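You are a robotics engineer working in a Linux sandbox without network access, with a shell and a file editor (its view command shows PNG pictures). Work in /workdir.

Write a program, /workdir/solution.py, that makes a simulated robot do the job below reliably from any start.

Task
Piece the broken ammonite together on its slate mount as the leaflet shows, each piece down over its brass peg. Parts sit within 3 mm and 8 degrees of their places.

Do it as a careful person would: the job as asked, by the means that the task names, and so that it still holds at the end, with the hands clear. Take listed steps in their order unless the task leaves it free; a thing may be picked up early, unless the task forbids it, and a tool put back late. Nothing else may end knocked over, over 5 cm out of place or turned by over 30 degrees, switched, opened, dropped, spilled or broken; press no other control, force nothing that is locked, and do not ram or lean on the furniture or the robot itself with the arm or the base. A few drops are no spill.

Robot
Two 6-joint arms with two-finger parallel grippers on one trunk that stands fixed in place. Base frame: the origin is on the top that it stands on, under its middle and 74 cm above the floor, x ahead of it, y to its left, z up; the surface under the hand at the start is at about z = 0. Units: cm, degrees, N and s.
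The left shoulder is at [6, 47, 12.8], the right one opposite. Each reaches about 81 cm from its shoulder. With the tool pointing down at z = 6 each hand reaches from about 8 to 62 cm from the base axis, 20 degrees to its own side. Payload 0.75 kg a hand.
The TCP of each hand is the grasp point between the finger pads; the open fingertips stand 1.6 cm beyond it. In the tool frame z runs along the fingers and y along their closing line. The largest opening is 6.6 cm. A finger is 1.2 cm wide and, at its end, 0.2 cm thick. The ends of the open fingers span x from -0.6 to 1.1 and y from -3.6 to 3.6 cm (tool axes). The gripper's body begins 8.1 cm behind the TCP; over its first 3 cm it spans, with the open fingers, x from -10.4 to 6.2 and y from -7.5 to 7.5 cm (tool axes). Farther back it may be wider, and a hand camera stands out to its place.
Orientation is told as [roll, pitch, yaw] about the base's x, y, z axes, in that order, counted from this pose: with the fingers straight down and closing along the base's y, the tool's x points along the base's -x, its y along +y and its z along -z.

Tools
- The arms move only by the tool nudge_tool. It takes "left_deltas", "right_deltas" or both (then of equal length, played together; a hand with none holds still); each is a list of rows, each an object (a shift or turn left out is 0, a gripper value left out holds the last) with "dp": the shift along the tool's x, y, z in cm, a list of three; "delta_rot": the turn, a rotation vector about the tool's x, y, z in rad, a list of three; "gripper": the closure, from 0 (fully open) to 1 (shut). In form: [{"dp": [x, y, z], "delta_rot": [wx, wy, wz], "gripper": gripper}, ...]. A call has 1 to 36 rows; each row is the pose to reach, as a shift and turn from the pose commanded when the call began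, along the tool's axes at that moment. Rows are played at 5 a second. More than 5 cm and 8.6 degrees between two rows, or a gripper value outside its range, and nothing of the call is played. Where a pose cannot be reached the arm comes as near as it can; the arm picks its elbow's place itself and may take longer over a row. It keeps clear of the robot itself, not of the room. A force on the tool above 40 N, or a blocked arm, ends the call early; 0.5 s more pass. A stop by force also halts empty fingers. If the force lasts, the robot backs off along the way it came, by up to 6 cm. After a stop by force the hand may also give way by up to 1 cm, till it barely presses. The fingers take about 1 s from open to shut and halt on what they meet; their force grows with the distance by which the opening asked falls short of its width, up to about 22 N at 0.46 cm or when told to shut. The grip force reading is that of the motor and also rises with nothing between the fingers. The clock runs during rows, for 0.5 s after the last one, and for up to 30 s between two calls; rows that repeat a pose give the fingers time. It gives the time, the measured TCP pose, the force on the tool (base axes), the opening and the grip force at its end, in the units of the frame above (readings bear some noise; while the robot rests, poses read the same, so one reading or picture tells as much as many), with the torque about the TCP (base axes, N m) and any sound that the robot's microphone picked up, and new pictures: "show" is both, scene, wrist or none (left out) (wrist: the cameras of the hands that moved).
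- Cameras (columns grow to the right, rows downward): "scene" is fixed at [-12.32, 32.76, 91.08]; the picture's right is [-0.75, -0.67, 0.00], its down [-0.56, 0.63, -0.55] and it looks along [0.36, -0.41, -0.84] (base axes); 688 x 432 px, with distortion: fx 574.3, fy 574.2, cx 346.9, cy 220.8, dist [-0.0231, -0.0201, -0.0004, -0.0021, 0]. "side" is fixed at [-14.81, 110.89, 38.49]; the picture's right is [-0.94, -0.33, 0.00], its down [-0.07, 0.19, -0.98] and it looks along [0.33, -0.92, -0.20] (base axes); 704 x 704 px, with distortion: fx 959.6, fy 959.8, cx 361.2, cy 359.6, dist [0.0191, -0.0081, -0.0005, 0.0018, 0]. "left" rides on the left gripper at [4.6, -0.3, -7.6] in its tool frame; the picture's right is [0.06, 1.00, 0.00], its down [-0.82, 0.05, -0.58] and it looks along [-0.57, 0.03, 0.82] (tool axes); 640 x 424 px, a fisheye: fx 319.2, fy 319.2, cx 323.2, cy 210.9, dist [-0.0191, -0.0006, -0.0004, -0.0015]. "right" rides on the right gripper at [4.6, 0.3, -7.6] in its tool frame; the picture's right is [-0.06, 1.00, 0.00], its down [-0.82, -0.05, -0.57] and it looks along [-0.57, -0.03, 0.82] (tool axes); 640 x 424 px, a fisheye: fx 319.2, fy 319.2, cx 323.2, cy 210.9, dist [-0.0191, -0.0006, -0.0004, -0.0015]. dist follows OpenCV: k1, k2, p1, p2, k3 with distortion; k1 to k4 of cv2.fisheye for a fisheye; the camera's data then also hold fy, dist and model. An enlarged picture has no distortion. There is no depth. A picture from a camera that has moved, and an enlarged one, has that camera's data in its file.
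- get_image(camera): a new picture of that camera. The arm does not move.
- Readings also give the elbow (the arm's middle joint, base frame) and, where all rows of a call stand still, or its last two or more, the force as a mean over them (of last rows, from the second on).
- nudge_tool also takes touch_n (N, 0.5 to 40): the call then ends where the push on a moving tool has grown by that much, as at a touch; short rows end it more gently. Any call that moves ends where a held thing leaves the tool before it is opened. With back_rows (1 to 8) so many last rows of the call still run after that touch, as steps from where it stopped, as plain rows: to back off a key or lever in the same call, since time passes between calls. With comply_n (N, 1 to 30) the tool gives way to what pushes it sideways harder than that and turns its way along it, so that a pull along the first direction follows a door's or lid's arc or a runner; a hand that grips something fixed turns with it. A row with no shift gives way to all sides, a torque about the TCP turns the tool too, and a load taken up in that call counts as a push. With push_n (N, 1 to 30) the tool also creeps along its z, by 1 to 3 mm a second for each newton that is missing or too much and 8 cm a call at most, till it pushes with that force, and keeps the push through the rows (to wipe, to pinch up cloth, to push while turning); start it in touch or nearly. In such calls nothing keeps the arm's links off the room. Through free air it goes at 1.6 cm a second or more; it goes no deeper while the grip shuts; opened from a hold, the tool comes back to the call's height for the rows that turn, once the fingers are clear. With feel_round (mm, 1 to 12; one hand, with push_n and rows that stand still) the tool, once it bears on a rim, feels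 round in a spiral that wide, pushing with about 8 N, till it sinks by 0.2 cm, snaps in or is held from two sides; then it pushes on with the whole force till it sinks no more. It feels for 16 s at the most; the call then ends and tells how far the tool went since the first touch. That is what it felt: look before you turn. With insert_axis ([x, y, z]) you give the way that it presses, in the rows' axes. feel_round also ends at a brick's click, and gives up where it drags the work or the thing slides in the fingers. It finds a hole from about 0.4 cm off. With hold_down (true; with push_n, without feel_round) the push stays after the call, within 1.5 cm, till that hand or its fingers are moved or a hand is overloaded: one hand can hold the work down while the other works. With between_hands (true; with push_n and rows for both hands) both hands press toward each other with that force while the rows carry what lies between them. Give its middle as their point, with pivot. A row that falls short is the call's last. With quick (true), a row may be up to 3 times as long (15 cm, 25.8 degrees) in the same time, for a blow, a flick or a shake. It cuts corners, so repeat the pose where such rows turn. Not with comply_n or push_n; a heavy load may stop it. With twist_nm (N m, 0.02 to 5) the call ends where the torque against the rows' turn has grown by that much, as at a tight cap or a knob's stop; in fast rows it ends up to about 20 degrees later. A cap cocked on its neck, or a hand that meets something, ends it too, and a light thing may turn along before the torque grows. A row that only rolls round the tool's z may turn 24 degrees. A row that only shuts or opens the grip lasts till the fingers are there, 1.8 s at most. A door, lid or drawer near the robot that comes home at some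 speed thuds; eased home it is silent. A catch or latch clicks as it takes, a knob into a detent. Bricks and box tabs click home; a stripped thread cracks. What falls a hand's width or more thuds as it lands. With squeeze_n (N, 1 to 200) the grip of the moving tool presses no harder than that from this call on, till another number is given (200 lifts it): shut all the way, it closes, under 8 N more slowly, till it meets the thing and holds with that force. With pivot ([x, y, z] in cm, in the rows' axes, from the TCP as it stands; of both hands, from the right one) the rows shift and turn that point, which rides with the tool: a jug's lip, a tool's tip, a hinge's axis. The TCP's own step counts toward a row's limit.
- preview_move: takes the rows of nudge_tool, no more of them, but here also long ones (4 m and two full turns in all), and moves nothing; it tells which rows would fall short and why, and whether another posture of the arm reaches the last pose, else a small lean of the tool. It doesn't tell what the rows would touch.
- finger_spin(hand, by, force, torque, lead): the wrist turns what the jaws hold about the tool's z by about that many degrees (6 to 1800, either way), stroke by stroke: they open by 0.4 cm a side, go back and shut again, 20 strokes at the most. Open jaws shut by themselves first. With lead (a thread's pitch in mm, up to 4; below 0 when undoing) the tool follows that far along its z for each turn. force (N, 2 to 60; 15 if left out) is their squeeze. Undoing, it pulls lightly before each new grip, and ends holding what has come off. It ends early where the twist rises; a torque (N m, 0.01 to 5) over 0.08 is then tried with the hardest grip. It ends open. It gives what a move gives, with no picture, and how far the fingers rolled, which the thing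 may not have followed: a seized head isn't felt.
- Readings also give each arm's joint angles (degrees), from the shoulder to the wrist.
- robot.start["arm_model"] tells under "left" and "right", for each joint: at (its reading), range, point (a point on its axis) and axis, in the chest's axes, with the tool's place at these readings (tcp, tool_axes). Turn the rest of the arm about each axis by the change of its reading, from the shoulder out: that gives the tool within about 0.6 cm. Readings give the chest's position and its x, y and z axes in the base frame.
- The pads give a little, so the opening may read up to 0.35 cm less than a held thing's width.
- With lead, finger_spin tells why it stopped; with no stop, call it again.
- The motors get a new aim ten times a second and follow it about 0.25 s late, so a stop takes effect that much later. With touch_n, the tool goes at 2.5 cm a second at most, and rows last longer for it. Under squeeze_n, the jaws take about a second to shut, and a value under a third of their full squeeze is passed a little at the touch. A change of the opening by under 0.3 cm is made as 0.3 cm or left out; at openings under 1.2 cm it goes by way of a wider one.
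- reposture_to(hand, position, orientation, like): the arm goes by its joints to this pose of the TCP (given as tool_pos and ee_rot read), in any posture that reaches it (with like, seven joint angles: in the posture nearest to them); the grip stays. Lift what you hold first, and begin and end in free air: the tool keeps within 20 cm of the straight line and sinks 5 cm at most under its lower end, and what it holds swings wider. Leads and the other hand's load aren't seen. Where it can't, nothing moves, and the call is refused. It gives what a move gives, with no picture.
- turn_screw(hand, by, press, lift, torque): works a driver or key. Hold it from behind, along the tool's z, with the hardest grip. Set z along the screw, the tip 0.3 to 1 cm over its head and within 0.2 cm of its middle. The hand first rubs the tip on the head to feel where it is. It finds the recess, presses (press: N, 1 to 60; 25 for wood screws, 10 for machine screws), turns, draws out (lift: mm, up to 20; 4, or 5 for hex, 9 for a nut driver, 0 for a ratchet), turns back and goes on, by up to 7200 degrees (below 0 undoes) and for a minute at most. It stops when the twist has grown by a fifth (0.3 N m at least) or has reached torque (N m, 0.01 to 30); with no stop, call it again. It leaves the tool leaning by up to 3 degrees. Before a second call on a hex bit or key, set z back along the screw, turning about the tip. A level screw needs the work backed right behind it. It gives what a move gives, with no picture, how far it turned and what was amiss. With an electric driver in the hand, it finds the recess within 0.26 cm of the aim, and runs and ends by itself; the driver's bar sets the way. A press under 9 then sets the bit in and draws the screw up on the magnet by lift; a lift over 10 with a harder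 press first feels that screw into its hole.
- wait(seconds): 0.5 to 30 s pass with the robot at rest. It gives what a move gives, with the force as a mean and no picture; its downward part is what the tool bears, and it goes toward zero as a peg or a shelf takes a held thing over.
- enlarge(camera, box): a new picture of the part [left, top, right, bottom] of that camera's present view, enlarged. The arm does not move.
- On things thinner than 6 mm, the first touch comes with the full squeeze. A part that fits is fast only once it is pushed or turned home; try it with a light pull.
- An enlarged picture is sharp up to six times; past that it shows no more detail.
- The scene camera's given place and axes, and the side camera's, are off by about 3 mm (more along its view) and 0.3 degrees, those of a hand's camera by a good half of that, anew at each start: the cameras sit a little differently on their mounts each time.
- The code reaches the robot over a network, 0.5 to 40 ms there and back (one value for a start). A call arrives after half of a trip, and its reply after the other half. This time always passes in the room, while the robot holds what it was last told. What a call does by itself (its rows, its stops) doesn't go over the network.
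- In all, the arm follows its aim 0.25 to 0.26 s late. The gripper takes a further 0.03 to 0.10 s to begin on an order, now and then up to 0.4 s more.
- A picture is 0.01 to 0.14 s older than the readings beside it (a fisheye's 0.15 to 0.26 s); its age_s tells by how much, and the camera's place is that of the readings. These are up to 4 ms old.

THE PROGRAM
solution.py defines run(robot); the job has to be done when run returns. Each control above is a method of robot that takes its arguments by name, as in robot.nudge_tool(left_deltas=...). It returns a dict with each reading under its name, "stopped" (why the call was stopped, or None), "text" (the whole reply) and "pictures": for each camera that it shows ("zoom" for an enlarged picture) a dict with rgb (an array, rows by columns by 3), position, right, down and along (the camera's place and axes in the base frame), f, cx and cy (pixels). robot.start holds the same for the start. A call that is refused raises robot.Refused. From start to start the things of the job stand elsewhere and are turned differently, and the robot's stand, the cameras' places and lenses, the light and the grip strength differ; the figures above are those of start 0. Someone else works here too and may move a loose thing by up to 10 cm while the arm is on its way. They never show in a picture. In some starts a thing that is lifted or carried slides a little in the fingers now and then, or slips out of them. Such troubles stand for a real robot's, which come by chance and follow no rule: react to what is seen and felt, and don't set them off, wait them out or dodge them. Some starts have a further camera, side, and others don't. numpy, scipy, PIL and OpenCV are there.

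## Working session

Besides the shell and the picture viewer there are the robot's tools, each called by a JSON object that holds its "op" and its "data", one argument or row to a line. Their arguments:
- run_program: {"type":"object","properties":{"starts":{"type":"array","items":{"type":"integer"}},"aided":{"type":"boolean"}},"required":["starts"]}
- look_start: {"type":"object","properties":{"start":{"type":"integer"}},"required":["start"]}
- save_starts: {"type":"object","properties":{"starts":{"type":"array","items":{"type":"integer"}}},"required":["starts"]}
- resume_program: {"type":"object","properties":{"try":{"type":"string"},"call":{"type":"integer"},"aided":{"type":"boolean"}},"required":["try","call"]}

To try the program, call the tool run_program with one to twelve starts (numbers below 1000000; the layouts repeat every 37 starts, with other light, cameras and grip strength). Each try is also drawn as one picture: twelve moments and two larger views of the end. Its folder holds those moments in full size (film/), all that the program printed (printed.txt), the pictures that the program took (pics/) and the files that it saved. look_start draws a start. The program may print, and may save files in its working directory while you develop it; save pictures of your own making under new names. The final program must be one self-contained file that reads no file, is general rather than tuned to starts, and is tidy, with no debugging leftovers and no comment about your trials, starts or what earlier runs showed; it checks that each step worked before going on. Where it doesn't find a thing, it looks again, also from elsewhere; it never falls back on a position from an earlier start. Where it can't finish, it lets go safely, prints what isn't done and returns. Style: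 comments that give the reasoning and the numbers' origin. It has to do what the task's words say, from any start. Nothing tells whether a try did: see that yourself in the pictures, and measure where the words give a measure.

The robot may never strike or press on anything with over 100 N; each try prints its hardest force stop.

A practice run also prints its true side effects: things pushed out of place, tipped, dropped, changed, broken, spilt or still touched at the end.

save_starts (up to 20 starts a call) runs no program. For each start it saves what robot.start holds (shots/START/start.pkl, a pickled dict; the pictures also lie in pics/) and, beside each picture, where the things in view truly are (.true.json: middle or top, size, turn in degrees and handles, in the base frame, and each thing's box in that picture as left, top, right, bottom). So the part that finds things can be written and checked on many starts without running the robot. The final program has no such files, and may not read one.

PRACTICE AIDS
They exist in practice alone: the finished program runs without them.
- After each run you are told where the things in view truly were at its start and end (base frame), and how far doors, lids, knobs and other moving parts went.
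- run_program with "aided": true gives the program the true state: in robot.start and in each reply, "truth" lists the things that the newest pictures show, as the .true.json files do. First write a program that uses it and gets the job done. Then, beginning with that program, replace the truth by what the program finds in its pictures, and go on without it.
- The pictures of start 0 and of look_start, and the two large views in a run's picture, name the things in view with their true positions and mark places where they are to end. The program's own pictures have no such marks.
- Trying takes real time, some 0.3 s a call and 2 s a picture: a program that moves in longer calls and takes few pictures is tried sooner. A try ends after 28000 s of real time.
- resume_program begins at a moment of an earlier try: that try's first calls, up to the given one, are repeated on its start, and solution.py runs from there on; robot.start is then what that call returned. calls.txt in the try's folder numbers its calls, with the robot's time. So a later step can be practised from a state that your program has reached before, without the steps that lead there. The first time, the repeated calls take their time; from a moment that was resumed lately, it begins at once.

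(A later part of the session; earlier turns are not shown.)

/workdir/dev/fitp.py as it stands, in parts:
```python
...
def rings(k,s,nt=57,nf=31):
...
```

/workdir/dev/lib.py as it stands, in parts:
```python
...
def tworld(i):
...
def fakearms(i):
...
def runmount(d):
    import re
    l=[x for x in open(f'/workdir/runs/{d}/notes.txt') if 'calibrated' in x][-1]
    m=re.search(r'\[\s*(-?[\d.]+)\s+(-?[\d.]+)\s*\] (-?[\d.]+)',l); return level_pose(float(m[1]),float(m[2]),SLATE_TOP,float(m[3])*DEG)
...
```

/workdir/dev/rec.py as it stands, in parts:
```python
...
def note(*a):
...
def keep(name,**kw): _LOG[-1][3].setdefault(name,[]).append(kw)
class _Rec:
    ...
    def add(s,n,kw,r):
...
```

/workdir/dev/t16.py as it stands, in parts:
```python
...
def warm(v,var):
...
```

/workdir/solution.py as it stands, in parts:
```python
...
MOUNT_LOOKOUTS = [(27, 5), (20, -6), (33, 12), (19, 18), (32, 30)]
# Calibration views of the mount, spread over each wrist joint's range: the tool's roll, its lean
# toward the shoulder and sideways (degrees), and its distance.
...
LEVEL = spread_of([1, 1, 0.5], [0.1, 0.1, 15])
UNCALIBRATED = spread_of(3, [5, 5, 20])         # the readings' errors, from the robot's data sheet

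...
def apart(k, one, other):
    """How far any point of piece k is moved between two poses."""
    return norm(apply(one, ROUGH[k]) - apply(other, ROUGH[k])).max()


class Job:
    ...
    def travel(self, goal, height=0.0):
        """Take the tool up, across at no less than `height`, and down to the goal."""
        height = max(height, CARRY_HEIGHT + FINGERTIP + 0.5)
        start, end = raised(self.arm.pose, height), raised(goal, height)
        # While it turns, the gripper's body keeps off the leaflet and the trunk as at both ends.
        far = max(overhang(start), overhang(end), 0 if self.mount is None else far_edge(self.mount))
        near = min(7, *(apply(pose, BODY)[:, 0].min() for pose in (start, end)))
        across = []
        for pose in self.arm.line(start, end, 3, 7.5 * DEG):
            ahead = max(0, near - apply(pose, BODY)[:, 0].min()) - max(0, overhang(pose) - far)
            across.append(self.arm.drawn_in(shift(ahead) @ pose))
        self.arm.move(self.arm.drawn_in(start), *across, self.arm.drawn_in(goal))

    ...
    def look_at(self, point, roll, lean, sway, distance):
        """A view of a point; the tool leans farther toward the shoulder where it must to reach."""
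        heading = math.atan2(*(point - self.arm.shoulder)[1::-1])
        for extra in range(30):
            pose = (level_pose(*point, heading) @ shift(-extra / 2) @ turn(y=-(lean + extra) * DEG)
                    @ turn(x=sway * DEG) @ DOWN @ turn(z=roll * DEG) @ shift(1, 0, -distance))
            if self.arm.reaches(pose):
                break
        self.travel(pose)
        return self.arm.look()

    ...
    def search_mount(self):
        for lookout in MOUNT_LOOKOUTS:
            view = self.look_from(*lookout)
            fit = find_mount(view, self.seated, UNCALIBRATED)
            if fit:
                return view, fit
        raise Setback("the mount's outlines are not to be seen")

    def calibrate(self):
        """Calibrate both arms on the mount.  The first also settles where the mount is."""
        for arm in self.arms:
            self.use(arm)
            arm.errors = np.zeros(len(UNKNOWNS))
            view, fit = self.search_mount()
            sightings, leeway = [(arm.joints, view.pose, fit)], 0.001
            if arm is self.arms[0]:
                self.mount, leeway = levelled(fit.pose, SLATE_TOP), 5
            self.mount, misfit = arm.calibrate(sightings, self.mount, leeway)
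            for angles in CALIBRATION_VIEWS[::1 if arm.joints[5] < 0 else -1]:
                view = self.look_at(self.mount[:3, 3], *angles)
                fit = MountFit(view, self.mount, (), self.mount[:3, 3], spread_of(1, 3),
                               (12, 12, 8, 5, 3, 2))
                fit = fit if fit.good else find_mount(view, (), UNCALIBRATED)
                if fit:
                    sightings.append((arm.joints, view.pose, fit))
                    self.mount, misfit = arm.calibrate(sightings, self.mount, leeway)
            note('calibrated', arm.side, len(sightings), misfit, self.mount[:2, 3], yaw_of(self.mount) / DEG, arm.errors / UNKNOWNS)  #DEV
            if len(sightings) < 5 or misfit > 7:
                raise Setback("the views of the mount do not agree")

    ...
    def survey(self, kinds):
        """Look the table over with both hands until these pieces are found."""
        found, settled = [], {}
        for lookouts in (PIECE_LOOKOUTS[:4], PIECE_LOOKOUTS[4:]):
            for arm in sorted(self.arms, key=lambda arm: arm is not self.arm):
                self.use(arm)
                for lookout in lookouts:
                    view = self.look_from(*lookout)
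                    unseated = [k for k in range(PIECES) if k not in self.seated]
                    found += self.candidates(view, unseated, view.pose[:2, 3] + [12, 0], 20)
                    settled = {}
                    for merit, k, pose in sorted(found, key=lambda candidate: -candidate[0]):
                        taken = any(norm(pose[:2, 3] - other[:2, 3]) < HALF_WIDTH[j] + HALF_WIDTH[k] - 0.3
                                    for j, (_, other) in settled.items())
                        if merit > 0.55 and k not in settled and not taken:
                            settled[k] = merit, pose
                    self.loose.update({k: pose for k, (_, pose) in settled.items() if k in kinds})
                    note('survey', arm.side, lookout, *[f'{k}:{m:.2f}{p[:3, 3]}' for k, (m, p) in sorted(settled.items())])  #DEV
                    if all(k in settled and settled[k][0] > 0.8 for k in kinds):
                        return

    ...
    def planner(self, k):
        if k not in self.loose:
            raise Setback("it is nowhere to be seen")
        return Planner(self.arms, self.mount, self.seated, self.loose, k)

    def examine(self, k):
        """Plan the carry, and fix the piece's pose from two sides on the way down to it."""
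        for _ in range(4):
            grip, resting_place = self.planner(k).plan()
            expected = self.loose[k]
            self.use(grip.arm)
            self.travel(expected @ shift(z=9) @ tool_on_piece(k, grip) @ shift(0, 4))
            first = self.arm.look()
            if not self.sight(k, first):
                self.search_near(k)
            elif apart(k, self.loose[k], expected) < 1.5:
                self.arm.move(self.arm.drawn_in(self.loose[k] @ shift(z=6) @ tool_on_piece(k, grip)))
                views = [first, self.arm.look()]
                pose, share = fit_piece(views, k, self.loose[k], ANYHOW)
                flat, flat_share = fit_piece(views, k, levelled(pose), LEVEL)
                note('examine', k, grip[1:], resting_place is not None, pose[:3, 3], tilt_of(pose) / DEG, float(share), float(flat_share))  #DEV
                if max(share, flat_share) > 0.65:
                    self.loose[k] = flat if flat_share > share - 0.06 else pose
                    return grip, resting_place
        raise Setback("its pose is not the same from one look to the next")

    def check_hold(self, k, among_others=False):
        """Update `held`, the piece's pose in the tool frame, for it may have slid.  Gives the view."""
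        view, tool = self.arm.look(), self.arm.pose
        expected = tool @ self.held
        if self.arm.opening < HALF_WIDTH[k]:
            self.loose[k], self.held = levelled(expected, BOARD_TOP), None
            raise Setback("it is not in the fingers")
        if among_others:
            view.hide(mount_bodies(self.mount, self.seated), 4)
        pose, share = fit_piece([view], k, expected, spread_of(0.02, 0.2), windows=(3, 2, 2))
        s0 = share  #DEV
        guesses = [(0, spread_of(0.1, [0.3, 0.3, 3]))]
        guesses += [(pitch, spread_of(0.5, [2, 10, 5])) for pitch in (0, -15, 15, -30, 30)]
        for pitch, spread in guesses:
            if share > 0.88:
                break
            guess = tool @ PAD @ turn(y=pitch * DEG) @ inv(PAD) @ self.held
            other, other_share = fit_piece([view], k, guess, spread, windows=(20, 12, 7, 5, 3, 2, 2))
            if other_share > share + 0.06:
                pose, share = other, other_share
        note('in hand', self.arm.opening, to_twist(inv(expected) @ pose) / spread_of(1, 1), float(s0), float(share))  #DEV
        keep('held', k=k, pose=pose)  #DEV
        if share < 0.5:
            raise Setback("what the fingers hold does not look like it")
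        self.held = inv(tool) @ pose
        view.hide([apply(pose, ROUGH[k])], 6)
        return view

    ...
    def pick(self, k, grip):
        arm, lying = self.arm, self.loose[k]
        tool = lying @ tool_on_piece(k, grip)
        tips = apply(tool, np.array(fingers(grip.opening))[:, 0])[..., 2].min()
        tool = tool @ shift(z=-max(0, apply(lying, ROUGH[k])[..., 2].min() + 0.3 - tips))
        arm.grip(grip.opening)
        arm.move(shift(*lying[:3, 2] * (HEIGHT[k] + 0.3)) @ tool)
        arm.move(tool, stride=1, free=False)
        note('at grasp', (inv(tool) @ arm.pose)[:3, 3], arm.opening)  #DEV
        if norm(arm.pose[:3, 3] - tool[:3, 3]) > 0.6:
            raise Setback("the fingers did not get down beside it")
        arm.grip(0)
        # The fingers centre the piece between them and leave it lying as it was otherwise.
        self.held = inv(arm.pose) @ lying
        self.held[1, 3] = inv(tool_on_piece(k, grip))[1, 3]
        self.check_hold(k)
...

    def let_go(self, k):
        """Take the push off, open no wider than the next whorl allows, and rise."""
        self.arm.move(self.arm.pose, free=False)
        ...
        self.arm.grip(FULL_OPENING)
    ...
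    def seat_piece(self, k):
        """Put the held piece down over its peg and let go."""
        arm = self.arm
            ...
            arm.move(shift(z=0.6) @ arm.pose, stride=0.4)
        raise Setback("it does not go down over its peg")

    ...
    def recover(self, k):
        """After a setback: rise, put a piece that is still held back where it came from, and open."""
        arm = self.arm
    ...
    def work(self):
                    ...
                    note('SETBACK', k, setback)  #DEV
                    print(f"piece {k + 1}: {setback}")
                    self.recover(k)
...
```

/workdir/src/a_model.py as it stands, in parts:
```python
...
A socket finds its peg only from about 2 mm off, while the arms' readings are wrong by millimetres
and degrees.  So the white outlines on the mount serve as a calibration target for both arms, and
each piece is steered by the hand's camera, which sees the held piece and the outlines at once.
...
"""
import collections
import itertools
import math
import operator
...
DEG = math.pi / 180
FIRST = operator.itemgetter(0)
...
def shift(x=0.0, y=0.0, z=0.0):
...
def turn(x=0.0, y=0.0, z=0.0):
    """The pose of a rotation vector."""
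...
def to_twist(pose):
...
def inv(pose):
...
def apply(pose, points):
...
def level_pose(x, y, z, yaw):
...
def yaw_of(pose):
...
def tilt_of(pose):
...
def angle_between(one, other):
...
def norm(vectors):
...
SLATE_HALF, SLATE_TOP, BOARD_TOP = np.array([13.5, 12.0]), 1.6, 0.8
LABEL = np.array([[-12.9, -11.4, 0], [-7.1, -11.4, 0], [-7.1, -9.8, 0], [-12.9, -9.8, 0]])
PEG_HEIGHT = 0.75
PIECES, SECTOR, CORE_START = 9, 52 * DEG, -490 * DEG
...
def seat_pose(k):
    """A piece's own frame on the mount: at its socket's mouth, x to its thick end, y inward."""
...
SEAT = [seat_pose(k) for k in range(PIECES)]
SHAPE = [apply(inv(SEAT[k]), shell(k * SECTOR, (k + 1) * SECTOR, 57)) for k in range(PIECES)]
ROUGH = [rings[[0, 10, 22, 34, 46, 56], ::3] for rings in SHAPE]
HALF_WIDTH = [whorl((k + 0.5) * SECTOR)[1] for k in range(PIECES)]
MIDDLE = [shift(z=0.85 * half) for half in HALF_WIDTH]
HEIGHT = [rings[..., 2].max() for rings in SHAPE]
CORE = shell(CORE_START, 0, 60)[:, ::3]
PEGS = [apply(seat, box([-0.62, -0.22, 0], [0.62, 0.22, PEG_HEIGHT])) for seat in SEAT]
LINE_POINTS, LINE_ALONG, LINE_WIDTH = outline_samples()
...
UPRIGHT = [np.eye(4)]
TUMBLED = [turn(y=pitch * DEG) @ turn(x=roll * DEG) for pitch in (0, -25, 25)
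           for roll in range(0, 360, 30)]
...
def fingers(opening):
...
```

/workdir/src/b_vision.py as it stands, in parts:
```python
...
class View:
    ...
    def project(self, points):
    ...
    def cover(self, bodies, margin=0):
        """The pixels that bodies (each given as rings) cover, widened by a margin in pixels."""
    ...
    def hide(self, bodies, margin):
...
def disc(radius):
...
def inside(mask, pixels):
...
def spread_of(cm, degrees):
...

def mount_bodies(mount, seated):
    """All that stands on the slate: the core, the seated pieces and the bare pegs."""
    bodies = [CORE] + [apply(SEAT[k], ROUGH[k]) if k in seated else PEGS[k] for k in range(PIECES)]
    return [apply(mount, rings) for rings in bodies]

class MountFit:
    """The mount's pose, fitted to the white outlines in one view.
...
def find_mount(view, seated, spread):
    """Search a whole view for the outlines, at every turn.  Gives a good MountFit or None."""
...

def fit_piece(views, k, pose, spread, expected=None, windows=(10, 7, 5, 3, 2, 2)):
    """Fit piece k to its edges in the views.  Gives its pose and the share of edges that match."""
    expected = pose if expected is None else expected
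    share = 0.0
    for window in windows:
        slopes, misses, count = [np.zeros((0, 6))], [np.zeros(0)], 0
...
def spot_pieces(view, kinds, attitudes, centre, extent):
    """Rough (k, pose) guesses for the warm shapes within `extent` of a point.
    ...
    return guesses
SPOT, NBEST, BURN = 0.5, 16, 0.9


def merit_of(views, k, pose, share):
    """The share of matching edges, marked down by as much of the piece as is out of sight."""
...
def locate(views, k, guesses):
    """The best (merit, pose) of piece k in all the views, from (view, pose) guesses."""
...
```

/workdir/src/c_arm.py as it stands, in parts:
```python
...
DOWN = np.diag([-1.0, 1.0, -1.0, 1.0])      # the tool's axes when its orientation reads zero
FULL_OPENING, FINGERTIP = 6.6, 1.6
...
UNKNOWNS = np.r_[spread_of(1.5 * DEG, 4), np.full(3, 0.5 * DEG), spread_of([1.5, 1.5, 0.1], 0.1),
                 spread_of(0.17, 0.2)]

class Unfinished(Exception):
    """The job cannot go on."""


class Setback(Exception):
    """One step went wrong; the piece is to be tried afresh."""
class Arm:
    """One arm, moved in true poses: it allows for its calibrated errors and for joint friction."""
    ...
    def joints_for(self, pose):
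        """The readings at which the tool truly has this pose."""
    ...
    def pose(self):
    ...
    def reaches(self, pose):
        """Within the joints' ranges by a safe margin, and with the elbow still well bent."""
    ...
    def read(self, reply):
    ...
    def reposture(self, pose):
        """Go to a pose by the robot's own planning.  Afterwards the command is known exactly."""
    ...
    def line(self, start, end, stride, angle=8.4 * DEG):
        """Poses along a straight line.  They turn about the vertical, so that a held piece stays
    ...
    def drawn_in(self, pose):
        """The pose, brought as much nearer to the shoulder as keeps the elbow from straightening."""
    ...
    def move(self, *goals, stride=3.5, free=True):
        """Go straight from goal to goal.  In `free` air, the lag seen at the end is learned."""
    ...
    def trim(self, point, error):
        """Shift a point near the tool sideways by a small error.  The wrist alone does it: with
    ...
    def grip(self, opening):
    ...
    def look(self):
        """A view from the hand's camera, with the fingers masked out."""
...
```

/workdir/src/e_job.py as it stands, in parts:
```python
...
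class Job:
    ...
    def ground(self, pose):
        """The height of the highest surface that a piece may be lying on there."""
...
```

```bash
cd /workdir && cp -r src dev/src_v1
python - <<'E'
p='src/b_vision.py'; s=open(p).read()
s=s.replace("SPOT, NBEST, BURN = 0.5, 16, 0.9\n","").replace("SPOT","0.5").replace("NBEST","16").replace("BURN","0.9")
open(p,'w').write(s)
E
cat > src/d_plan.py <<'E'

# ------------------------------------------------------------------------------------ planning

CARRY_HEIGHT = 6.8      # of a carried piece's underside: 1.5 cm over the tallest thing in its way
SKEW = -math.atan(math.log(2.1) / (2 * math.pi))    # the centre line runs outward by this angle
PAD = shift(0.2, 0, 0.9)                            # the spot of the pads that is to bear
TIPS = shift(0.3, 0, FINGERTIP)                     # the middle of the shut fingers' ends
ROLL_WAY = 2.0          # half widths that a piece goes when it rolls from one face to the next
# The gripper's body, from the robot's data sheet: the fingers' rail and, across it, the housing.
BODY = np.array([(x, y, -8.1) for x in np.linspace(-10.4, 6.2, 15)
                 for y in np.linspace(-7.5, 7.5, 13) if abs(x) < 4 or abs(y) < 4])

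# The action is "seat", "shift" (to a place on the slate) or "roll" (over to a place beside it).
# The tool's pose is given in the piece's frame.
Step = collections.namedtuple("Step", "action arm tool opening place")
NO_WAY = math.inf, None


def tool_on_piece(k, along, side, flip, pitch):
    """The tool's pose in a piece's frame, coming at it from the top or another side.  It pinches
    the piece where that is widest, but with the fingertips at least 0.5 cm above the ground."""
    middle = inv(SEAT[k]) @ seat_pose(k + along) @ MIDDLE[k] @ turn(z=SKEW) @ turn(x=side)
    return (middle @ shift(z=max(1.2 - MIDDLE[k][2, 3], 0)) @ turn(z=flip) @ turn(y=pitch) @ DOWN
            @ inv(PAD))


def raised(pose, height=CARRY_HEIGHT):
    return shift(z=max(height - pose[2, 3], 0)) @ pose


def overhang(tool):
    """How far out the foot of the leaflet has to be for the gripper's body to clear it.  The
    leaflet stands behind the work and leans back by 0.73 cm for each cm of height."""
    x, _, z = apply(tool, BODY).T
    return (x - 0.7 * z).max()


def far_edge(mount):
    return mount[0, 3] + abs(mount[0, :2]) @ SLATE_HALF


class Planner:
    """Chooses the next step that brings piece k nearer to its seat.

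    Options are (cost, Step).  Costs are points: 1 is a little awkward, 7 means touching something.
    """

    def __init__(self, arms, mount, seated, loose, k, failed):
        self.arms, self.mount, self.k, self.lying, self.failed = arms, mount, k, loose[k], failed
        bodies = [apply(pose, SHAPE[j][::2]) for j, pose in loose.items() if j != k]
        bodies += [apply(mount @ SEAT[j], SHAPE[j][::2]) for j in seated] + mount_bodies(mount, ())
        points = np.vstack([rings.reshape(-1, 3) for rings in bodies])
        self.obstacles, self.footprints = cKDTree(points), cKDTree(points[:, :2])
        self.to_mount = inv(mount)
        # The turn about the piece's length from its top to the side that faces up.
        self.side = 90 * DEG * round(math.atan2(-self.lying[2, 1], self.lying[2, 2]) / (90 * DEG))

    def clearance(self, points):
        """The distance from these points to the slate and to what stands about, up to 2 cm."""
        local = apply(self.to_mount, points)
        to_slate = np.maximum((abs(local[..., :2]) - SLATE_HALF).max(-1), local[..., 2] + 0.3)
        to_things = self.obstacles.query(points, distance_upper_bound=2)[0]
        return min(to_slate.min(), to_things.min(), 2)

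    def room(self, *poses):
        """How much free and even ground there is around the piece in these poses."""
        outline = np.vstack([apply(pose, ROUGH[self.k][:, ::2].reshape(-1, 3)) for pose in poses])
        local = apply(self.to_mount, outline)[:, :2]
        within = (SLATE_HALF - abs(local)).min(1)
        to_step = -within.max()
        if within.mean() > 0:       # on the slate, fingers may be out beyond its edge or its label
            to_step = min(within.min(), (local - LABEL_CORNER).max(1).min()) + 1.3
        return min(self.footprints.query(outline[:, :2])[0].min(), to_step)

    def crowding(self, arm, piece, tool):
        """The cost of the gripper's body coming near things, the leaflet or the robot's trunk."""
        if not (arm.reaches(piece @ tool) and arm.reaches(raised(piece) @ tool)):
            return math.inf
        body = apply(piece @ tool, BODY)
        clearance = min(self.clearance(body), body[:, 2].min() - BOARD_TOP)
        if clearance < 0.6:
            return math.inf
        open_table = max(far_edge(self.mount), apply(piece, ROUGH[self.k])[..., 0].max())
        stretch = 35 - arm.joints_for(piece @ tool)[2] / DEG
        return (4 * max(0, 1.8 - clearance) + max(0, overhang(piece @ tool) - open_table)
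                + 2 * max(0, 7 - norm(body[:, :2]).min()) + 0.1 * max(0, stretch))

    def pinching(self, tool, opening):
        """The cost of the open fingers coming near other things, or near the piece itself."""
        wedges = np.array([np.linspace(rings[0], rings[1], 14) for rings in fingers(opening)])
        spare = opening - 2 * HALF_WIDTH[self.k]
        return 12 * max(0, 0.6 - self.clearance(apply(tool, wedges))) + 0.8 * (2.0 - spare)

    def repeating(self, step):
        """The cost of doing the same sort of thing as has just failed, or the very same."""
        alike = [other for other in self.failed if (other.opening > 0) == (step.opening > 0)]
        return sum(2 + 3 * (angle_between(other.tool, step.tool) < 20 * DEG
                            and norm(other.tool[:3, 3] - step.tool[:3, 3]) < 0.5) for other in alike)

    def best_carry(self, action, source, target, thorough=True):
        """The best way of gripping the piece to carry it from one pose to another."""
        options = [NO_WAY]
        alongs, spares = ((0, -0.18, 0.18), (2.0, 1.3, 0.8)) if thorough else ((0,), (2.0,))
        slope = round(math.asin(source[2, 0]) / (16 * DEG)) * 8 * DEG    # half the piece's slope
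        for along, flip, pitch in itertools.product(alongs, (0, math.pi), range(-24, 25, 8)):
            tool = tool_on_piece(self.k, along, self.side, flip, pitch * DEG + slope * math.cos(flip))
            for arm in self.arms:
                cost = 6 * abs(along) + (pitch / 18) ** 2 + self.crowding(arm, target, tool)
                if cost < math.inf:
                    cost += self.crowding(arm, source, tool)
                for spare in spares if cost < math.inf else ():
                    step = Step(action, arm, tool, 2 * HALF_WIDTH[self.k] + spare, target)
                    extra = self.pinching(source @ tool, step.opening) + self.repeating(step)
                    options.append((cost + extra, step))
        return min(options, key=FIRST)

    def resting_places(self):
        """Poses all over the slate in which the piece lies on the same side as now."""
        attitude = turn(x=-self.side) @ turn(z=-SKEW) @ inv(MIDDLE[self.k])
        height = -apply(attitude, SHAPE[self.k])[..., 2].min()
        return [self.mount @ level_pose(x, y, height, yaw * DEG) @ attitude for x, y, yaw in
                itertools.product(range(-11, 12, 2), range(-10, 11, 2), range(0, 360, 30))]

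    def rolls(self, pose):
        """The (room, place) of each roll that would help: toward its underside if the piece lies
        on a side or stands on an end, else to either side."""
        options = []
        for way in [-pose[:2, 2]] if abs(pose[2, 2]) < 0.7 else [pose[:2, 1], -pose[:2, 1]]:
            half_way = shift(*way / norm(way) * ROLL_WAY * HALF_WIDTH[self.k] / 2)
            place = half_way @ half_way @ pose
            options.append((self.room(half_way @ pose, place), place))
        return options

    def best_roll(self, pose):
        """The best way of setting the shut fingers on the piece's top, to draw it over."""
        room, place = max(self.rolls(pose), key=FIRST)
        surface, middle = apply(pose, SHAPE[self.k]), (pose @ MIDDLE[self.k])[:2, 3]
        top = (surface[..., 2] - 2 * np.maximum(0, norm(surface[..., :2] - middle) - 0.5)).max()
        heading = math.atan2(*(place - pose)[1::-1, 3])
        options = [NO_WAY]
        for arm, quarter, pitch in itertools.product(self.arms, range(4), range(-24, 25, 12)):
            tool = (inv(pose) @ level_pose(*middle, top, heading + quarter * 90 * DEG)
                    @ turn(y=pitch * DEG) @ DOWN @ inv(TIPS))
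            step = Step("roll", arm, tool, 0, place)
            options.append((self.crowding(arm, pose, tool) + self.crowding(arm, place, tool)
                            + 40 * np.clip(0.7 - room, 0, 0.7) + (pitch / 18) ** 2
                            + QUARTER(quarter) + 2 * self.repeating(step), step))
        return min(options, key=FIRST)

    def by_way_of_slate(self, best, places, onward_from):
        """The better of `best` and a shift to one of these (room, place), with the step after it."""
        detour = 4.0
        for room, place in sorted(places, key=FIRST, reverse=True):
            if room < 1.0 or detour > best[0]:
                break
            onward = detour + onward_from(place)[0]
            if onward < best[0] and self.best_carry("shift", self.lying, place, False)[1]:
                cost, step = self.best_carry("shift", self.lying, place)
                best = min(best, (cost + onward, step), key=FIRST)
                detour += 0.1       # later places are tighter, and the search has to end
        return best

    def plan(self):
        """Each arm reaches only part of the mount.  So a piece may have to be laid on the slate
        first, to be taken from there by the other hand or with another grip.  A piece that has
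        fallen over is rolled upright, on the slate if there is no room for that where it lies."""
        seat, afresh = self.mount @ SEAT[self.k], copy.copy(self)
        afresh.failed = []
        if self.side or tilt_of(self.lying) > 60 * DEG:
            places = [(min(self.room(place), max(self.rolls(place), key=FIRST)[0]), place)
                      for place in self.resting_places()]
            best = self.by_way_of_slate(self.best_roll(self.lying), places, afresh.best_roll)
        else:
            best = self.best_carry("seat", self.lying, seat)
            if best[0] > 5:
                best = self.by_way_of_slate(
                    best, [(self.room(place), place) for place in self.resting_places()],
                    lambda place: afresh.best_carry("seat", place, seat, False))
            if len(self.failed) >= 2:   # it may be wedged against something; a roll sets it free
                cost, step = self.best_roll(self.lying)
                best = min(best, (cost + 10, step), key=FIRST)
        if best[0] == math.inf:
            raise Setback("no hand can take it from where it lies to its seat")
        return best[1]

QUARTER = lambda q: 1.0 * (q % 2 == 0)
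E
python - <<'E'
p='src/a_model.py'; s=open(p).read()
s=s.replace("LABEL = np.array([[-12.9, -11.4, 0], [-7.1, -11.4, 0], [-7.1, -9.8, 0], [-12.9, -9.8, 0]])","LABEL_CORNER = np.array([-7.1, -9.8])     # the one toward the slate's middle")
s=s.replace("import collections\n","import collections\nimport copy\n")
open(p,'w').write(s)
p='src/c_arm.py'; s=open(p).read()
s=s.replace('''class Unfinished(Exception):
    """The job cannot go on."""


''','')
open(p,'w').write(s)
E
cat dev/t12.py
```

```text
from lib import *
for i in range(int(sys.argv[1]),37,2):
    M,L,T=tworld(i); arms=fakearms(i); o=[]; t0=time.time()
    for k in range(9):
        if k not in L: o.append('?'); continue
        P=Planner(arms,M,range(k),{j:p for j,p in L.items() if j>=k},k)
        try: g,pl=P.plan()
        except Setback: o.append('FAIL'); continue
        c=P.crowding(L[k],g)+P.pinching(L[k],g)-(g.pitch/18/DEG)**2
        o.append(f"{g.arm.side[0]}{g.pitch/DEG:.0f}"+('H' if pl is not None else '')+(f'({c:.1f})' if c>1 else ''))
    print(i,M[:2,3],*o,round(time.time()-t0))
```

```bash
cd /workdir && cat > src/e_job.py <<'E'

# ------------------------------------------------------------------------------------- the job

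# Where a hand goes to look the table over: ahead, and to its own side.  A view takes in about
# 20 by 45 cm.  The second round is made only for what the first has missed.
PIECE_LOOKOUTS = [[(14, 24), (25, 22), (36, 26), (37, 39), (24, 37)],
                  [(14, 42), (30, 56), (46, 40), (42, 20), (34, 4), (23, 2), (14, 8)]]
MOUNT_LOOKOUTS = [(27, 5), (20, -6), (33, 12), (19, 18), (32, 30)]
# Calibration views of the mount, spread over each wrist joint's range: the tool's roll, its lean
# toward the shoulder and sideways (degrees), and its distance.
CALIBRATION_VIEWS = [(-130, 20, 0, 13), (-65, 10, 18, 11), (0, 30, 0, 16), (0, 5, 0, 9),
                     (65, 10, -18, 11), (130, 20, 0, 13)]
UNCALIBRATED = spread_of(3, [5, 5, 20])         # the readings' errors, from the robot's data sheet
LEVEL = spread_of([1, 1, 0.5], [0.1, 0.1, 15])
# Merits of a piece's fit: the right pose gives about 0.95, a look-alike 0.75 at the most.
SURE, LIKELY = 0.82, 0.62
# Offsets at which a piece is tried if it won't go down: the socket's catch is about 0.2 cm.
PEG_SEARCH = [(0, 0), (0, 0), (0.2, 0), (0, -0.2), (-0.15, 0), (0, 0.2), (0.25, -0.25)]
STEPS_PER_PIECE = 25


def levelled(pose, z=None):
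    return level_pose(pose[0, 3], pose[1, 3], pose[2, 3] if z is None else z, yaw_of(pose))


def apart(k, one, other):
    """How far any point of piece k is moved between two poses."""
    return norm(apply(one, ROUGH[k]) - apply(other, ROUGH[k])).max()


class Job:
    def __init__(self, robot):
        self.robot = robot
        self.arms = [Arm(robot, "right"), Arm(robot, "left")]
        self.arm = None         # the one at work; the other waits at its own side
        self.mount = None
        self.mount_in_doubt = False
        self.loose = {}         # piece -> where it was last seen
        self.seated = set()
        self.held = None        # the pose of the piece in the hand, in the tool frame
        self.failed = []        # the grips and rolls that have failed in a row

    @property
    def unseated(self):
        return [k for k in range(PIECES) if k not in self.seated]

    # ---- moving about

    def travel(self, goal, height=0.0):
        """Take the tool up, across at no less than `height`, and down to the goal."""
        height = max(height, CARRY_HEIGHT + FINGERTIP + 0.5)
        start, end = raised(self.arm.pose, height), raised(goal, height)
        # While it turns, the gripper's body keeps off the leaflet and the trunk as at both ends.
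        far = max(overhang(start), overhang(end), 0 if self.mount is None else far_edge(self.mount))
        near = min(7, *(apply(pose, BODY)[:, 0].min() for pose in (start, end)))
        across = []
        for pose in self.arm.line(start, end, 3, 7.5 * DEG):
            ahead = max(0, near - apply(pose, BODY)[:, 0].min()) - max(0, overhang(pose) - far)
            across.append(self.arm.drawn_in(shift(ahead) @ pose))
        self.arm.move(self.arm.drawn_in(start), *across, self.arm.drawn_in(goal))

    @staticmethod
    def waiting_pose(arm):
        return shift(arm.shoulder[0] + 27, arm.shoulder[1], 24) @ DOWN

    def use(self, arm):
        if self.arm not in (None, arm):
            self.travel(self.waiting_pose(self.arm))
        self.arm = arm

    def look_from(self, ahead, aside):
        self.travel(shift(ahead, aside * np.sign(self.arm.shoulder[1]), 22) @ DOWN)
        return self.arm.look()

    def look_at(self, point, roll, lean, sway, distance):
        """A view of a point; the tool leans farther toward the shoulder where it must to reach."""
        heading = math.atan2(*(point - self.arm.shoulder)[1::-1])
        for extra in range(30):
            pose = (level_pose(*point, heading) @ shift(-extra / 2) @ turn(y=-(lean + extra) * DEG)
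                    @ turn(x=sway * DEG) @ DOWN @ turn(z=roll * DEG) @ shift(1, 0, -distance))
            if self.arm.reaches(pose):
                break
        self.travel(pose)
        return self.arm.look()

    # ---- finding things

    def search_mount(self, spread):
        for lookout in MOUNT_LOOKOUTS:
            view = self.look_from(*lookout)
            fit = find_mount(view, self.seated, spread)
            if fit:
                return view, fit
        raise Setback("the mount's outlines are not to be seen")

    def calibrate(self):
        """Calibrate both arms on the mount.  The first also settles where the mount is."""
        for arm in self.arms:
            arm.errors = np.zeros(len(UNKNOWNS))
            arm.reposture(self.waiting_pose(arm))
        for arm in self.arms:
            self.use(arm)
            view, fit = self.search_mount(UNCALIBRATED)
            sightings, leeway = [(arm.joints, view.pose, fit)], 0.001
            if arm is self.arms[0]:
                self.mount, leeway = levelled(fit.pose, SLATE_TOP), 5
            self.mount, misfit = arm.calibrate(sightings, self.mount, leeway)
            for angles in CALIBRATION_VIEWS[::1 if arm.joints[5] < 0 else -1]:
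                view = self.look_at(self.mount[:3, 3], *angles)
                fit = MountFit(view, self.mount, (), self.mount[:3, 3], spread_of(1, 3),
                               (12, 12, 8, 5, 3, 2))
                fit = fit if fit.good else find_mount(view, (), UNCALIBRATED)
                if fit:
                    sightings.append((arm.joints, view.pose, fit))
                    self.mount, misfit = arm.calibrate(sightings, self.mount, leeway)
            note('calibrated', arm.side, len(sightings), misfit, self.mount[:2, 3], yaw_of(self.mount) / DEG, arm.errors / UNKNOWNS)  #DEV
            if len(sightings) < 5 or misfit > 7:
                raise Setback("the views of the mount do not agree")
        # The arms agree with each other only if the mount has stayed put all the while.
        self.use(self.arms[0])
        view = self.look_at(self.mount[:3, 3], 0, 15, 0, 14)
        fit = MountFit(view, self.mount, (), self.mount[:3, 3], spread_of(0.1, 0.3), (5, 3, 2))
        if not fit.good:
            raise Setback("the mount was moved meanwhile")

    def without_ammonite(self, view):
        view.hide(mount_bodies(self.mount, self.seated, pegs=False), 2)
        return view

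    def candidates(self, view, kinds, attitudes):
        """What may be loose pieces in a view, as (merit, k, pose)."""
        found = []
        for k, pose in spot_pieces(view, kinds, attitudes, view.pose[:2, 3] + [12, 0], 20):
            pose, share = fit_piece([view], k, pose, spread_of(1, [8, 8, 15]))
            # A piece looks like its neighbour in size seen from nearer, which would float or sink.
            on_slate = (abs((inv(self.mount) @ pose)[:2, 3]) < SLATE_HALF + 1).all()
            lowest = apply(pose, ROUGH[k])[..., 2].min()
            astray = max(-lowest, lowest - (SLATE_TOP if on_slate else BOARD_TOP))
            found.append((merit_of([view], k, pose, share) - 0.3 * max(0, astray - 0.4), k, pose))
        return found

    def survey(self, wanted, attitudes=UPRIGHT):
        """Look the table over with both hands until these pieces are found."""
        found, kinds = [], self.unseated if attitudes is UPRIGHT else wanted
        for lookouts in PIECE_LOOKOUTS:
            for arm in sorted(self.arms, key=lambda arm: arm is not self.arm):
                self.use(arm)
                for lookout in lookouts:
                    view = self.without_ammonite(self.look_from(*lookout))
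                    found += self.candidates(view, kinds, attitudes)
                    merits = {}
                    for merit, k, pose in sorted(found, key=FIRST, reverse=True):
                        taken = any(norm((pose - self.loose[j])[:2, 3])
                                    < HALF_WIDTH[j] + HALF_WIDTH[k] - 0.3 for j in merits)
                        if merit > LIKELY and k not in merits and not taken:
                            merits[k], self.loose[k] = merit, pose
                    note('survey', arm.side, lookout, *[f'{k}:{m:.2f}{self.loose[k][:3, 3]}' for k, m in sorted(merits.items())])  #DEV
                    if all(merits.get(k, 0) > SURE for k in wanted):
                        return

    def sight(self, k, views):
        """Find piece k in views from several sides, at its last place or round about."""
        views, last = [self.without_ammonite(view) for view in views], self.loose[k]
        merit, pose = locate(views, k, [(view, last) for view in views])
        for attitudes in (UPRIGHT, TUMBLED):
            if merit < SURE:
                guesses = [(view, guess) for view in views
                           for _, guess in spot_pieces(view, [k], attitudes, last[:2, 3], 14)]
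                merit, pose = max((merit, pose), locate(views, k, guesses), key=FIRST)
        note('sight', k, float(merit), pose[:3, 3], 'tilt', tilt_of(pose) / DEG, 'moved', apart(k, pose, last))  #DEV
        if merit > LIKELY and tilt_of(pose) < 20 * DEG:     # a small tilt is mostly the fit's error
            flat, share = fit_piece(views, k, levelled(pose), LEVEL)
            pose = flat if merit_of(views, k, flat, share) > merit - 0.06 else pose
        if merit > LIKELY:
            self.loose[k] = pose
        keep('held', k=k, pose=pose)  #DEV
        return merit > LIKELY

    def search(self, k):
        """Look down on the piece's last place from three sides, then the whole table over."""
        if k in self.loose:
            point = self.loose[k][:3, 3]
            rolls = (-110, 0, 110) if self.arm.joints[5] < 0 else (110, 0, -110)
            if self.sight(k, [self.look_at(point, roll, 10, 0, 17) for roll in rolls]):
                return
            del self.loose[k]
        self.survey([k], TUMBLED)

    def examine(self, k):
        """Plan the next step, and fix the piece's pose from two sides on the way down to it."""
        for _ in range(4):
            if k not in self.loose:
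                raise Setback("it is nowhere to be seen")
            expected = self.loose[k]
            step = Planner(self.arms, self.mount, self.seated, self.loose, k, self.failed).plan()
            note('PLAN', k, step.action, step.arm.side, 'lean', 180 - tilt_of(expected @ step.tool) / DEG, 'opening', step.opening, step.place[:3, 3])  #DEV
            self.use(step.arm)
            self.travel(shift(z=9) @ expected @ step.tool @ shift(0, 4))
            first = self.arm.look()
            self.arm.move(self.arm.drawn_in(shift(z=6) @ expected @ step.tool))
            if not self.sight(k, [first, self.arm.look()]):
                self.search(k)
            elif apart(k, self.loose[k], expected) < 1.5:
                return step
        raise Setback("its pose is not the same from one look to the next")

    def check_hold(self, k, among_others=False):
        """Update `held`, for the piece may have slid in the fingers.  Gives the view."""
        if self.arm.opening < HALF_WIDTH[k]:
            raise Setback("it is not in the fingers")
        view, tool = self.arm.look(), self.arm.pose
        if among_others:
            view.hide(mount_bodies(self.mount, self.seated), 4)
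        pose, share = fit_piece([view], k, self.piece, spread_of(0.02, 0.2), (3, 2, 2))
        s0, expected = share, self.piece  #DEV
        # It may have been turned a little as the pads closed, or have swung or slid between them.
        guesses = [(0, spread_of(0.1, [0.3, 0.3, 3]))]
        guesses += [(pitch, spread_of(0.5, [2, 10, 5])) for pitch in (0, -15, 15, -30, 30)]
        for pitch, spread in guesses:
            if share > 0.88:
                break
            guess = tool @ PAD @ turn(y=pitch * DEG) @ inv(PAD) @ self.held
            other, other_share = fit_piece([view], k, guess, spread, (20, 12, 7, 5, 3, 2, 2))
            if other_share > share + 0.06:
                pose, share = other, other_share
        note('in hand', self.arm.opening, to_twist(inv(expected) @ pose) / spread_of(1, 1), float(s0), float(share))  #DEV
        keep('held', k=k, pose=pose)  #DEV
        if share < 0.5:
            raise Setback("what the fingers hold does not look like it")
        self.held = inv(tool) @ pose
        view.hide([apply(pose, ROUGH[k])], 6)
        return view

    def sits(self, k, seat):
        view = self.arm.look()
        view.hide(mount_bodies(self.mount, self.seated), 3)
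        pose, share = fit_piece([view], k, seat, spread_of(0.05, 0.3), (3, 3, 2, 2))
        note('sits', k, to_twist(inv(seat) @ pose) / spread_of(1, 1), float(share))  #DEV
        keep('sits', k=k, pose=pose, seat=seat)  #DEV
        return share > 0.7 and norm(pose[:3, 3] - seat[:3, 3]) < 0.3

    def inspect(self):
        """Strike off any seated piece in whose place the slate shows."""
        view = self.look_at(self.mount[:3, 3], 0, 0, 0, 14)
        for k in sorted(self.seated):
            own = view.cover([apply(self.mount @ SEAT[k], ROUGH[k])]) & view.clear
            own = cv2.erode(own.astype(np.uint8), disc(3)) > 0
            own &= ~view.cover(mount_bodies(self.mount, self.seated - {k}))
            bare = (view.warm[own] < -0.9).sum()
            note('inspect', k, bare, own.sum())  #DEV
            if bare > 20 + 0.35 * own.sum():
                self.seated.remove(k)
                self.loose[k] = self.mount @ SEAT[k]

    # ---- handling a piece

    @property
    def piece(self):
        return self.arm.pose @ self.held

    def move_piece(self, *poses, **options):
        self.arm.move(*(pose @ inv(self.held) for pose in poses), **options)

    def carry_over(self, k, pose):
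        lowest = apply(pose, ROUGH[k])[..., 2].min()
        tool = shift(z=max(0, CARRY_HEIGHT - lowest)) @ pose @ inv(self.held)
        self.travel(tool, tool[2, 3])

    def pick(self, k, step):
        arm, lying = self.arm, self.loose[k]
        tool = lying @ step.tool
        tips = apply(tool, np.array(fingers(step.opening))[:, 0])[..., 2].min()
        tool = tool @ shift(z=-max(0, apply(lying, ROUGH[k])[..., 2].min() + 0.3 - tips))
        upward = np.cross(tool[:3, 1], np.cross([0, 0, 1], tool[:3, 1]))    # in the pads' plane
        arm.grip(step.opening)
        arm.move(shift(*upward * (HEIGHT[k] + 0.3)) @ tool)
        arm.move(tool, stride=1, free=False)
        note('at grasp', (inv(tool) @ arm.pose)[:3, 3], arm.opening)  #DEV
        if norm(arm.pose[:3, 3] - tool[:3, 3]) > 0.7 * HALF_WIDTH[k]:
            raise Setback("the fingers did not get down beside it")
        arm.grip(0)
        # The fingers centre the piece between them and leave it lying as it was otherwise.
        self.held = inv(arm.pose) @ lying
        self.held[1, 3] = inv(step.tool)[1, 3]
        self.check_hold(k)
        arm.move(shift(z=1.5) @ arm.pose, stride=0.8)

    def let_go(self, k):
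        """Take the push off, open no wider than the next whorl allows, and rise."""
        self.arm.move(self.arm.pose, free=False)
        self.loose[k], self.held = self.piece, None
        self.arm.grip(self.arm.opening + 0.9 + 0.08 * k)
        self.arm.move(shift(z=HEIGHT[k] + 0.5) @ self.arm.pose, stride=0.8)
        self.travel(raised(self.arm.pose, CARRY_HEIGHT + 3))
        self.arm.grip(FULL_OPENING)

    def lay_down(self, k, place):
        self.move_piece(shift(z=0.8) @ place, stride=2)
        self.move_piece(shift(z=-0.2) @ place, stride=0.4, free=False)
        self.let_go(k)

    def roll_over(self, k, step):
        """Roll the piece on to its next face, as one rolls a pencil under a fingertip.  Its top
        goes twice as far as its middle, and it falls by itself from half way on."""
        arm, lying = self.arm, self.loose[k]
        way = (step.place - lying)[:2, 3]
        pressed = shift(z=-0.5) @ lying @ step.tool     # the soft arm makes this a push of 1 to 5 N
        end = shift(*1.4 * way, -0.2 * HALF_WIDTH[k]) @ pressed
        arm.grip(0)
        arm.move(shift(z=1.3) @ pressed)
        arm.move(pressed, shift(*0.8 * way) @ pressed, end, stride=0.3, free=False)
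        self.travel(raised(arm.pose, CARRY_HEIGHT + 7))
        arm.grip(FULL_OPENING)
        self.loose[k] = step.place
        self.search(k)
        note('ROLLED', tilt_of(lying) / DEG, tilt_of(self.loose.get(k, lying)) / DEG)  #DEV
        if angle_between(self.loose.get(k, lying), lying) < 45 * DEG:
            raise Setback("it did not roll over")

    def find_seat(self, k):
        """The seat's pose as this arm sees it.  The piece is held near it, at the places where most
        of the outlines show beside it."""
        view = self.check_hold(k)
        camera = inv(self.piece) @ view.pose
        lines, seat = apply(self.mount, LINE_POINTS), self.mount @ SEAT[k]
        lookouts = []
        for along, across in itertools.product((0, -2, 2), (0, -3, 3, -5.5, 5.5)):
            pose = raised(seat @ shift(along, across))
            view.pose = pose @ camera
            free = view.clear & ~view.cover(mount_bodies(self.mount, self.seated), 3)
            showing = inside(free, view.project(lines)) & (norm(lines - seat[:3, 3]) < 12)
            if self.arm.reaches(pose @ inv(self.held)):
                lookouts.append((min(showing.sum(), 70) - math.hypot(along, across), pose))
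        # Glare and shadow can blot out lines, so the later looks ask for less.
        for enough, (_, pose) in zip((0.75, 0.6, 0.5), sorted(lookouts, key=FIRST, reverse=True)):
            self.carry_over(k, pose)
            fit = MountFit(self.check_hold(k), self.mount, self.seated, seat[:3, 3],
                           spread_of([0.3, 0.3, 0.05], [0.15, 0.15, 0.7]))
            note('mount', fit.hits, fit.expected, to_twist(inv(seat) @ fit.pose @ SEAT[k]) / spread_of(1, 1))  #DEV
            self.mount_in_doubt = fit.hits < 15 or fit.share < enough
            if not self.mount_in_doubt:
                self.mount = levelled(fit.pose, SLATE_TOP)
                return fit.pose @ SEAT[k]
        raise Setback("its seat is not to be seen where it was, or not within reach")

    def seat_piece(self, k):
        """Put the held piece down over its peg and let go."""
        arm, seat = self.arm, self.find_seat(k)
        for offset in PEG_SEARCH:
            # The piece comes down a little outward of its place, where the gap between the broken
            # faces is wider, and moves in just above the peg.
            over = seat @ shift(*offset, PEG_HEIGHT + 0.35)
            self.move_piece(over @ shift(0, -0.7, HEIGHT[k]), over @ shift(0, -0.7, 0.25), stride=1.5)
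            self.check_hold(k, among_others=True)
            self.move_piece(over, stride=0.4)
            for good_enough in (0.06, 0.07, 0.09, 0.11, 0.13):
                error = (over - self.piece)[:3, 3]
                note('over', to_twist(inv(seat) @ self.piece) / spread_of(1, 1))  #DEV
                if norm(error[:2]) < good_enough:
                    break
                arm.trim(self.piece[:3, 3], error)
            arm.move(shift(z=(seat - self.piece)[2, 3] - 0.35) @ arm.pose, stride=0.3, free=False)
            note('down', to_twist(inv(seat) @ self.piece) / spread_of(1, 1))  #DEV
            self.check_hold(k, among_others=True)
            if (self.piece - seat)[2, 3] < PEG_HEIGHT / 3:
                self.let_go(k)
                if not self.sits(k, seat):
                    raise Setback("it does not seem to sit in its outline")
                self.loose[k] = self.mount @ SEAT[k]
                return
            note('BLOCKED')  #DEV
            arm.move(shift(z=0.6) @ arm.pose, stride=0.4)
        raise Setback("it does not go down over its peg")

    # ---- the course of the job

    def advance(self, k):
        """Take one step with piece k."""
        if self.mount_in_doubt:
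            self.mount_in_doubt = False
            self.mount = levelled(self.search_mount(LEVEL)[1].pose, SLATE_TOP)
            self.inspect()
            return
        step = self.examine(k)
        self.failed.append(step)    # until it has worked
        if step.action == "roll":
            self.roll_over(k, step)
        elif not self.is_home(k):
            self.pick(k, step)
        self.failed = []
        if self.held is not None and step.action == "seat":
            self.seat_piece(k)
        elif self.held is not None:
            self.carry_over(k, step.place)
            self.check_hold(k)
            self.lay_down(k, step.place)

    def is_home(self, k):
        """Lying flat this near to its place, a piece can only be down over its peg."""
        return k in self.loose and apart(k, self.loose[k], self.mount @ SEAT[k]) < 0.4

    def free_hand(self, k):
        """After a setback: rise, put a piece that is still held back where it came from, and open."""
        arm = self.arm
        if self.held is not None and arm.opening < HALF_WIDTH[k]:
            self.loose[k], self.held = levelled(self.piece, SLATE_TOP), None    # it fell from here
        arm.move(arm.drawn_in(raised(arm.pose, CARRY_HEIGHT + 3)), stride=1.5)
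        if self.held is not None:
            self.carry_over(k, self.loose[k])
            self.lay_down(k, self.loose[k])
        arm.grip(FULL_OPENING)

    def recover(self, k):
        self.free_hand(k)
        if len(self.failed) == 2:       # something else may have been put in the fingers' way
            self.survey([j for j in self.unseated if j != k])
        self.search(k)

    def attempt(self, what, action, *arguments, times=1):
        for _ in range(times):
            try:
                action(*arguments)
                return True
            except (Setback, self.robot.Refused) as setback:
                note('SETBACK', what, setback)  #DEV
                print(f"{what}: {setback}")
        return False

    def work(self):
        if not self.attempt("calibration", self.calibrate, times=4):
            return
        self.attempt("survey", self.survey, self.unseated, times=2)
        steps = collections.Counter()
        while self.unseated and steps[self.unseated[0]] < STEPS_PER_PIECE:
            k = self.unseated[0]
            steps[k] += 1
            what = f"piece {k + 1}"
            if not (self.attempt(what, self.advance, k) or self.attempt(what, self.recover, k, times=4)):
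                return
            if self.is_home(k):
                del self.loose[k]
                self.seated.add(k)
                self.failed = []
            if not self.unseated:
                self.attempt("last look", self.inspect, times=2)


def run(robot):
    job = Job(robot)
    job.work()
    job.attempt("withdrawing", job.use, None, times=3)
    if job.unseated:
        print("Not done: pieces", [k + 1 for k in job.unseated], "(1 is the smallest) are not seated.")
    else:
        print("All nine pieces sit on their pegs.")
E
python - <<'E'
p='src/b_vision.py'; s=open(p).read()
s=s.replace('''def mount_bodies(mount, seated):
    """All that stands on the slate: the core, the seated pieces and the bare pegs."""
    bodies = [CORE] + [apply(SEAT[k], ROUGH[k]) if k in seated else PEGS[k] for k in range(PIECES)]
''','''def mount_bodies(mount, seated, pegs=True):
    """All that stands on the slate: the core, the seated pieces and the bare pegs."""
    bodies = [CORE] + [apply(SEAT[k], ROUGH[k]) for k in seated] + (PEGS if pegs else [])
''')
s=s.replace('''def fit_piece(views, k, pose, spread, expected=None, windows=(10, 7, 5, 3, 2, 2)):''','''def fit_piece(views, k, pose, spread, windows=(10, 7, 5, 3, 2, 2)):''')
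s=s.replace('''    expected = pose if expected is None else expected
    share = 0.0
''','''    expected, share = pose, 0.0
''')
open(p,'w').write(s)
E
cat > dev/t12.py <<'E'
from lib import *
for i in range(37):
    arms=fakearms(i); M,loose,T=tworld(i); M[2,3]=SLATE_TOP; o=[]; t=time.time(); seated=set()
    for k in range(9):
        if k not in loose: o.append('?'); seated.add(k); continue
        s=''
        for n in range(3):
            try: st=Planner(arms,M,seated,loose,k,[]).plan()
            except Setback as e: s+='XXX'; break
            s+=st.arm.side[0]+'%d'%round(180-tilt_of(st.tool)/DEG)
            if st.action=='seat': break
            loose[k]=st.place; s+='>'
        o.append(s); seated.add(k); del loose[k]
    print(i,*o,round(time.time()-t))
E
cd dev; python t12.py
```

```text
0 l0 l8 r0 l0>r0 r0 r16 l0 l0 r0 1
1 l0 l8 r0 l0>r0 r0 r16 l0 l0 r0 1
2 l0 l8 r0 l0>r0 r0 r0>l0 l0 l0 r0 1
3 l0 l8 r0 l0>r0 r8 r0>l0 l0 l0 r0 1
4 l0 l0 r0 l0 r24 l24 l0 l0 r0 0
5 l0 l24 r0 l0>r8 r8 r8>l0 l0 l0 r0 2
6 l0 l0 r0 l16 r8 r0>l0 l0 l0 r0 1
7 l0 l8 r0 l0>r0 r0 r16 l0 l0 r0 1
8 l0 l0 r0 l0 r0 r0 l0 l0 r8 0
9 l0 l8 r0 l0>r0 r0 r0 l0 l0 r0 1
10 l8>r0 l8>r0 r0 l0 r0 r0 l8 l8>r0 r0 1
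11 l0 l0 r0 l24 r8 r8>l0 l0 l0 r0 1
12 l16 l24 r0 l0>r0 r0 r0 l0 l8 r0 1
13 l16 l8>r8 r0 l0 r0 r0 l8 l24 r0 1
14 l0 l8 r0 l0>r0 r0 r0 l0 l0 r0 1
15 l8 l16>r8 r0 l0 r0 r0 l0 l24 r0 1
16 l16 l8>r8 r0 l0 r0 r0 l8 l8>r8 r0 1
17 l0 l8 r0 l0>r0 r0 r16 l0 l0 r0 1
18 l0 l0 r0 l0>r8 r8 r8>l0 l0 l0 r0 2
19 l0 l8 r0 l8>r0 r0 r16 l0 l0 r0 1
20 l0 l8 r0 l0>r0 r0 r0>l0 l0 l0 r0 1
21 l0 l8 r0 l0>r0 r0 r24 l0 l0 r0 1
22 l0 l0 r0 l16 r8 r0>l8 l0 l0 r0 1
23 l0 l0 r24 l0 r0>l0 l8 l0 l0 r0 0
24 l0 l8 r0 l0>r0 r0 r0 l0 l0 r0 1
25 l16 l24 r0 l0>r0 r0 r0 l0 l8 r0 1
26 l0 l8 r0 l0>r0 r0 r16 l0 l0 r0 1
27 l0 l8 r0 l0>r0 r0 r0 l0 l0 r0 1
28 l0 l0 r0 l24 r0 r0 l0 l0 r0 0
29 l0 l8 r0 l0>r0 r0 r8 l0 l0 r0 1
30 l0 l8 r0 l0>r0 r8 r0>l0 l0 l0 r0 1
31 l0 l16 r0 l0>r0 r0 r24 l0 l0 r0 1
32 l0 l8 r0 l0>r0 r0 r16 l0 l0 r0 1
33 l0 l0 r0 l0 r24 l24 l0 l0 r0 0
34 l0 l8 r0 l0>r0 r0 r0 l0 l0 r0 1
35 l0 l0 r16 l0 r0>l0 r0>l0 l0 l0 r0 1
36 l0 l8 r0 l0>r0 r0 r0 l0 l0 r0 1
```

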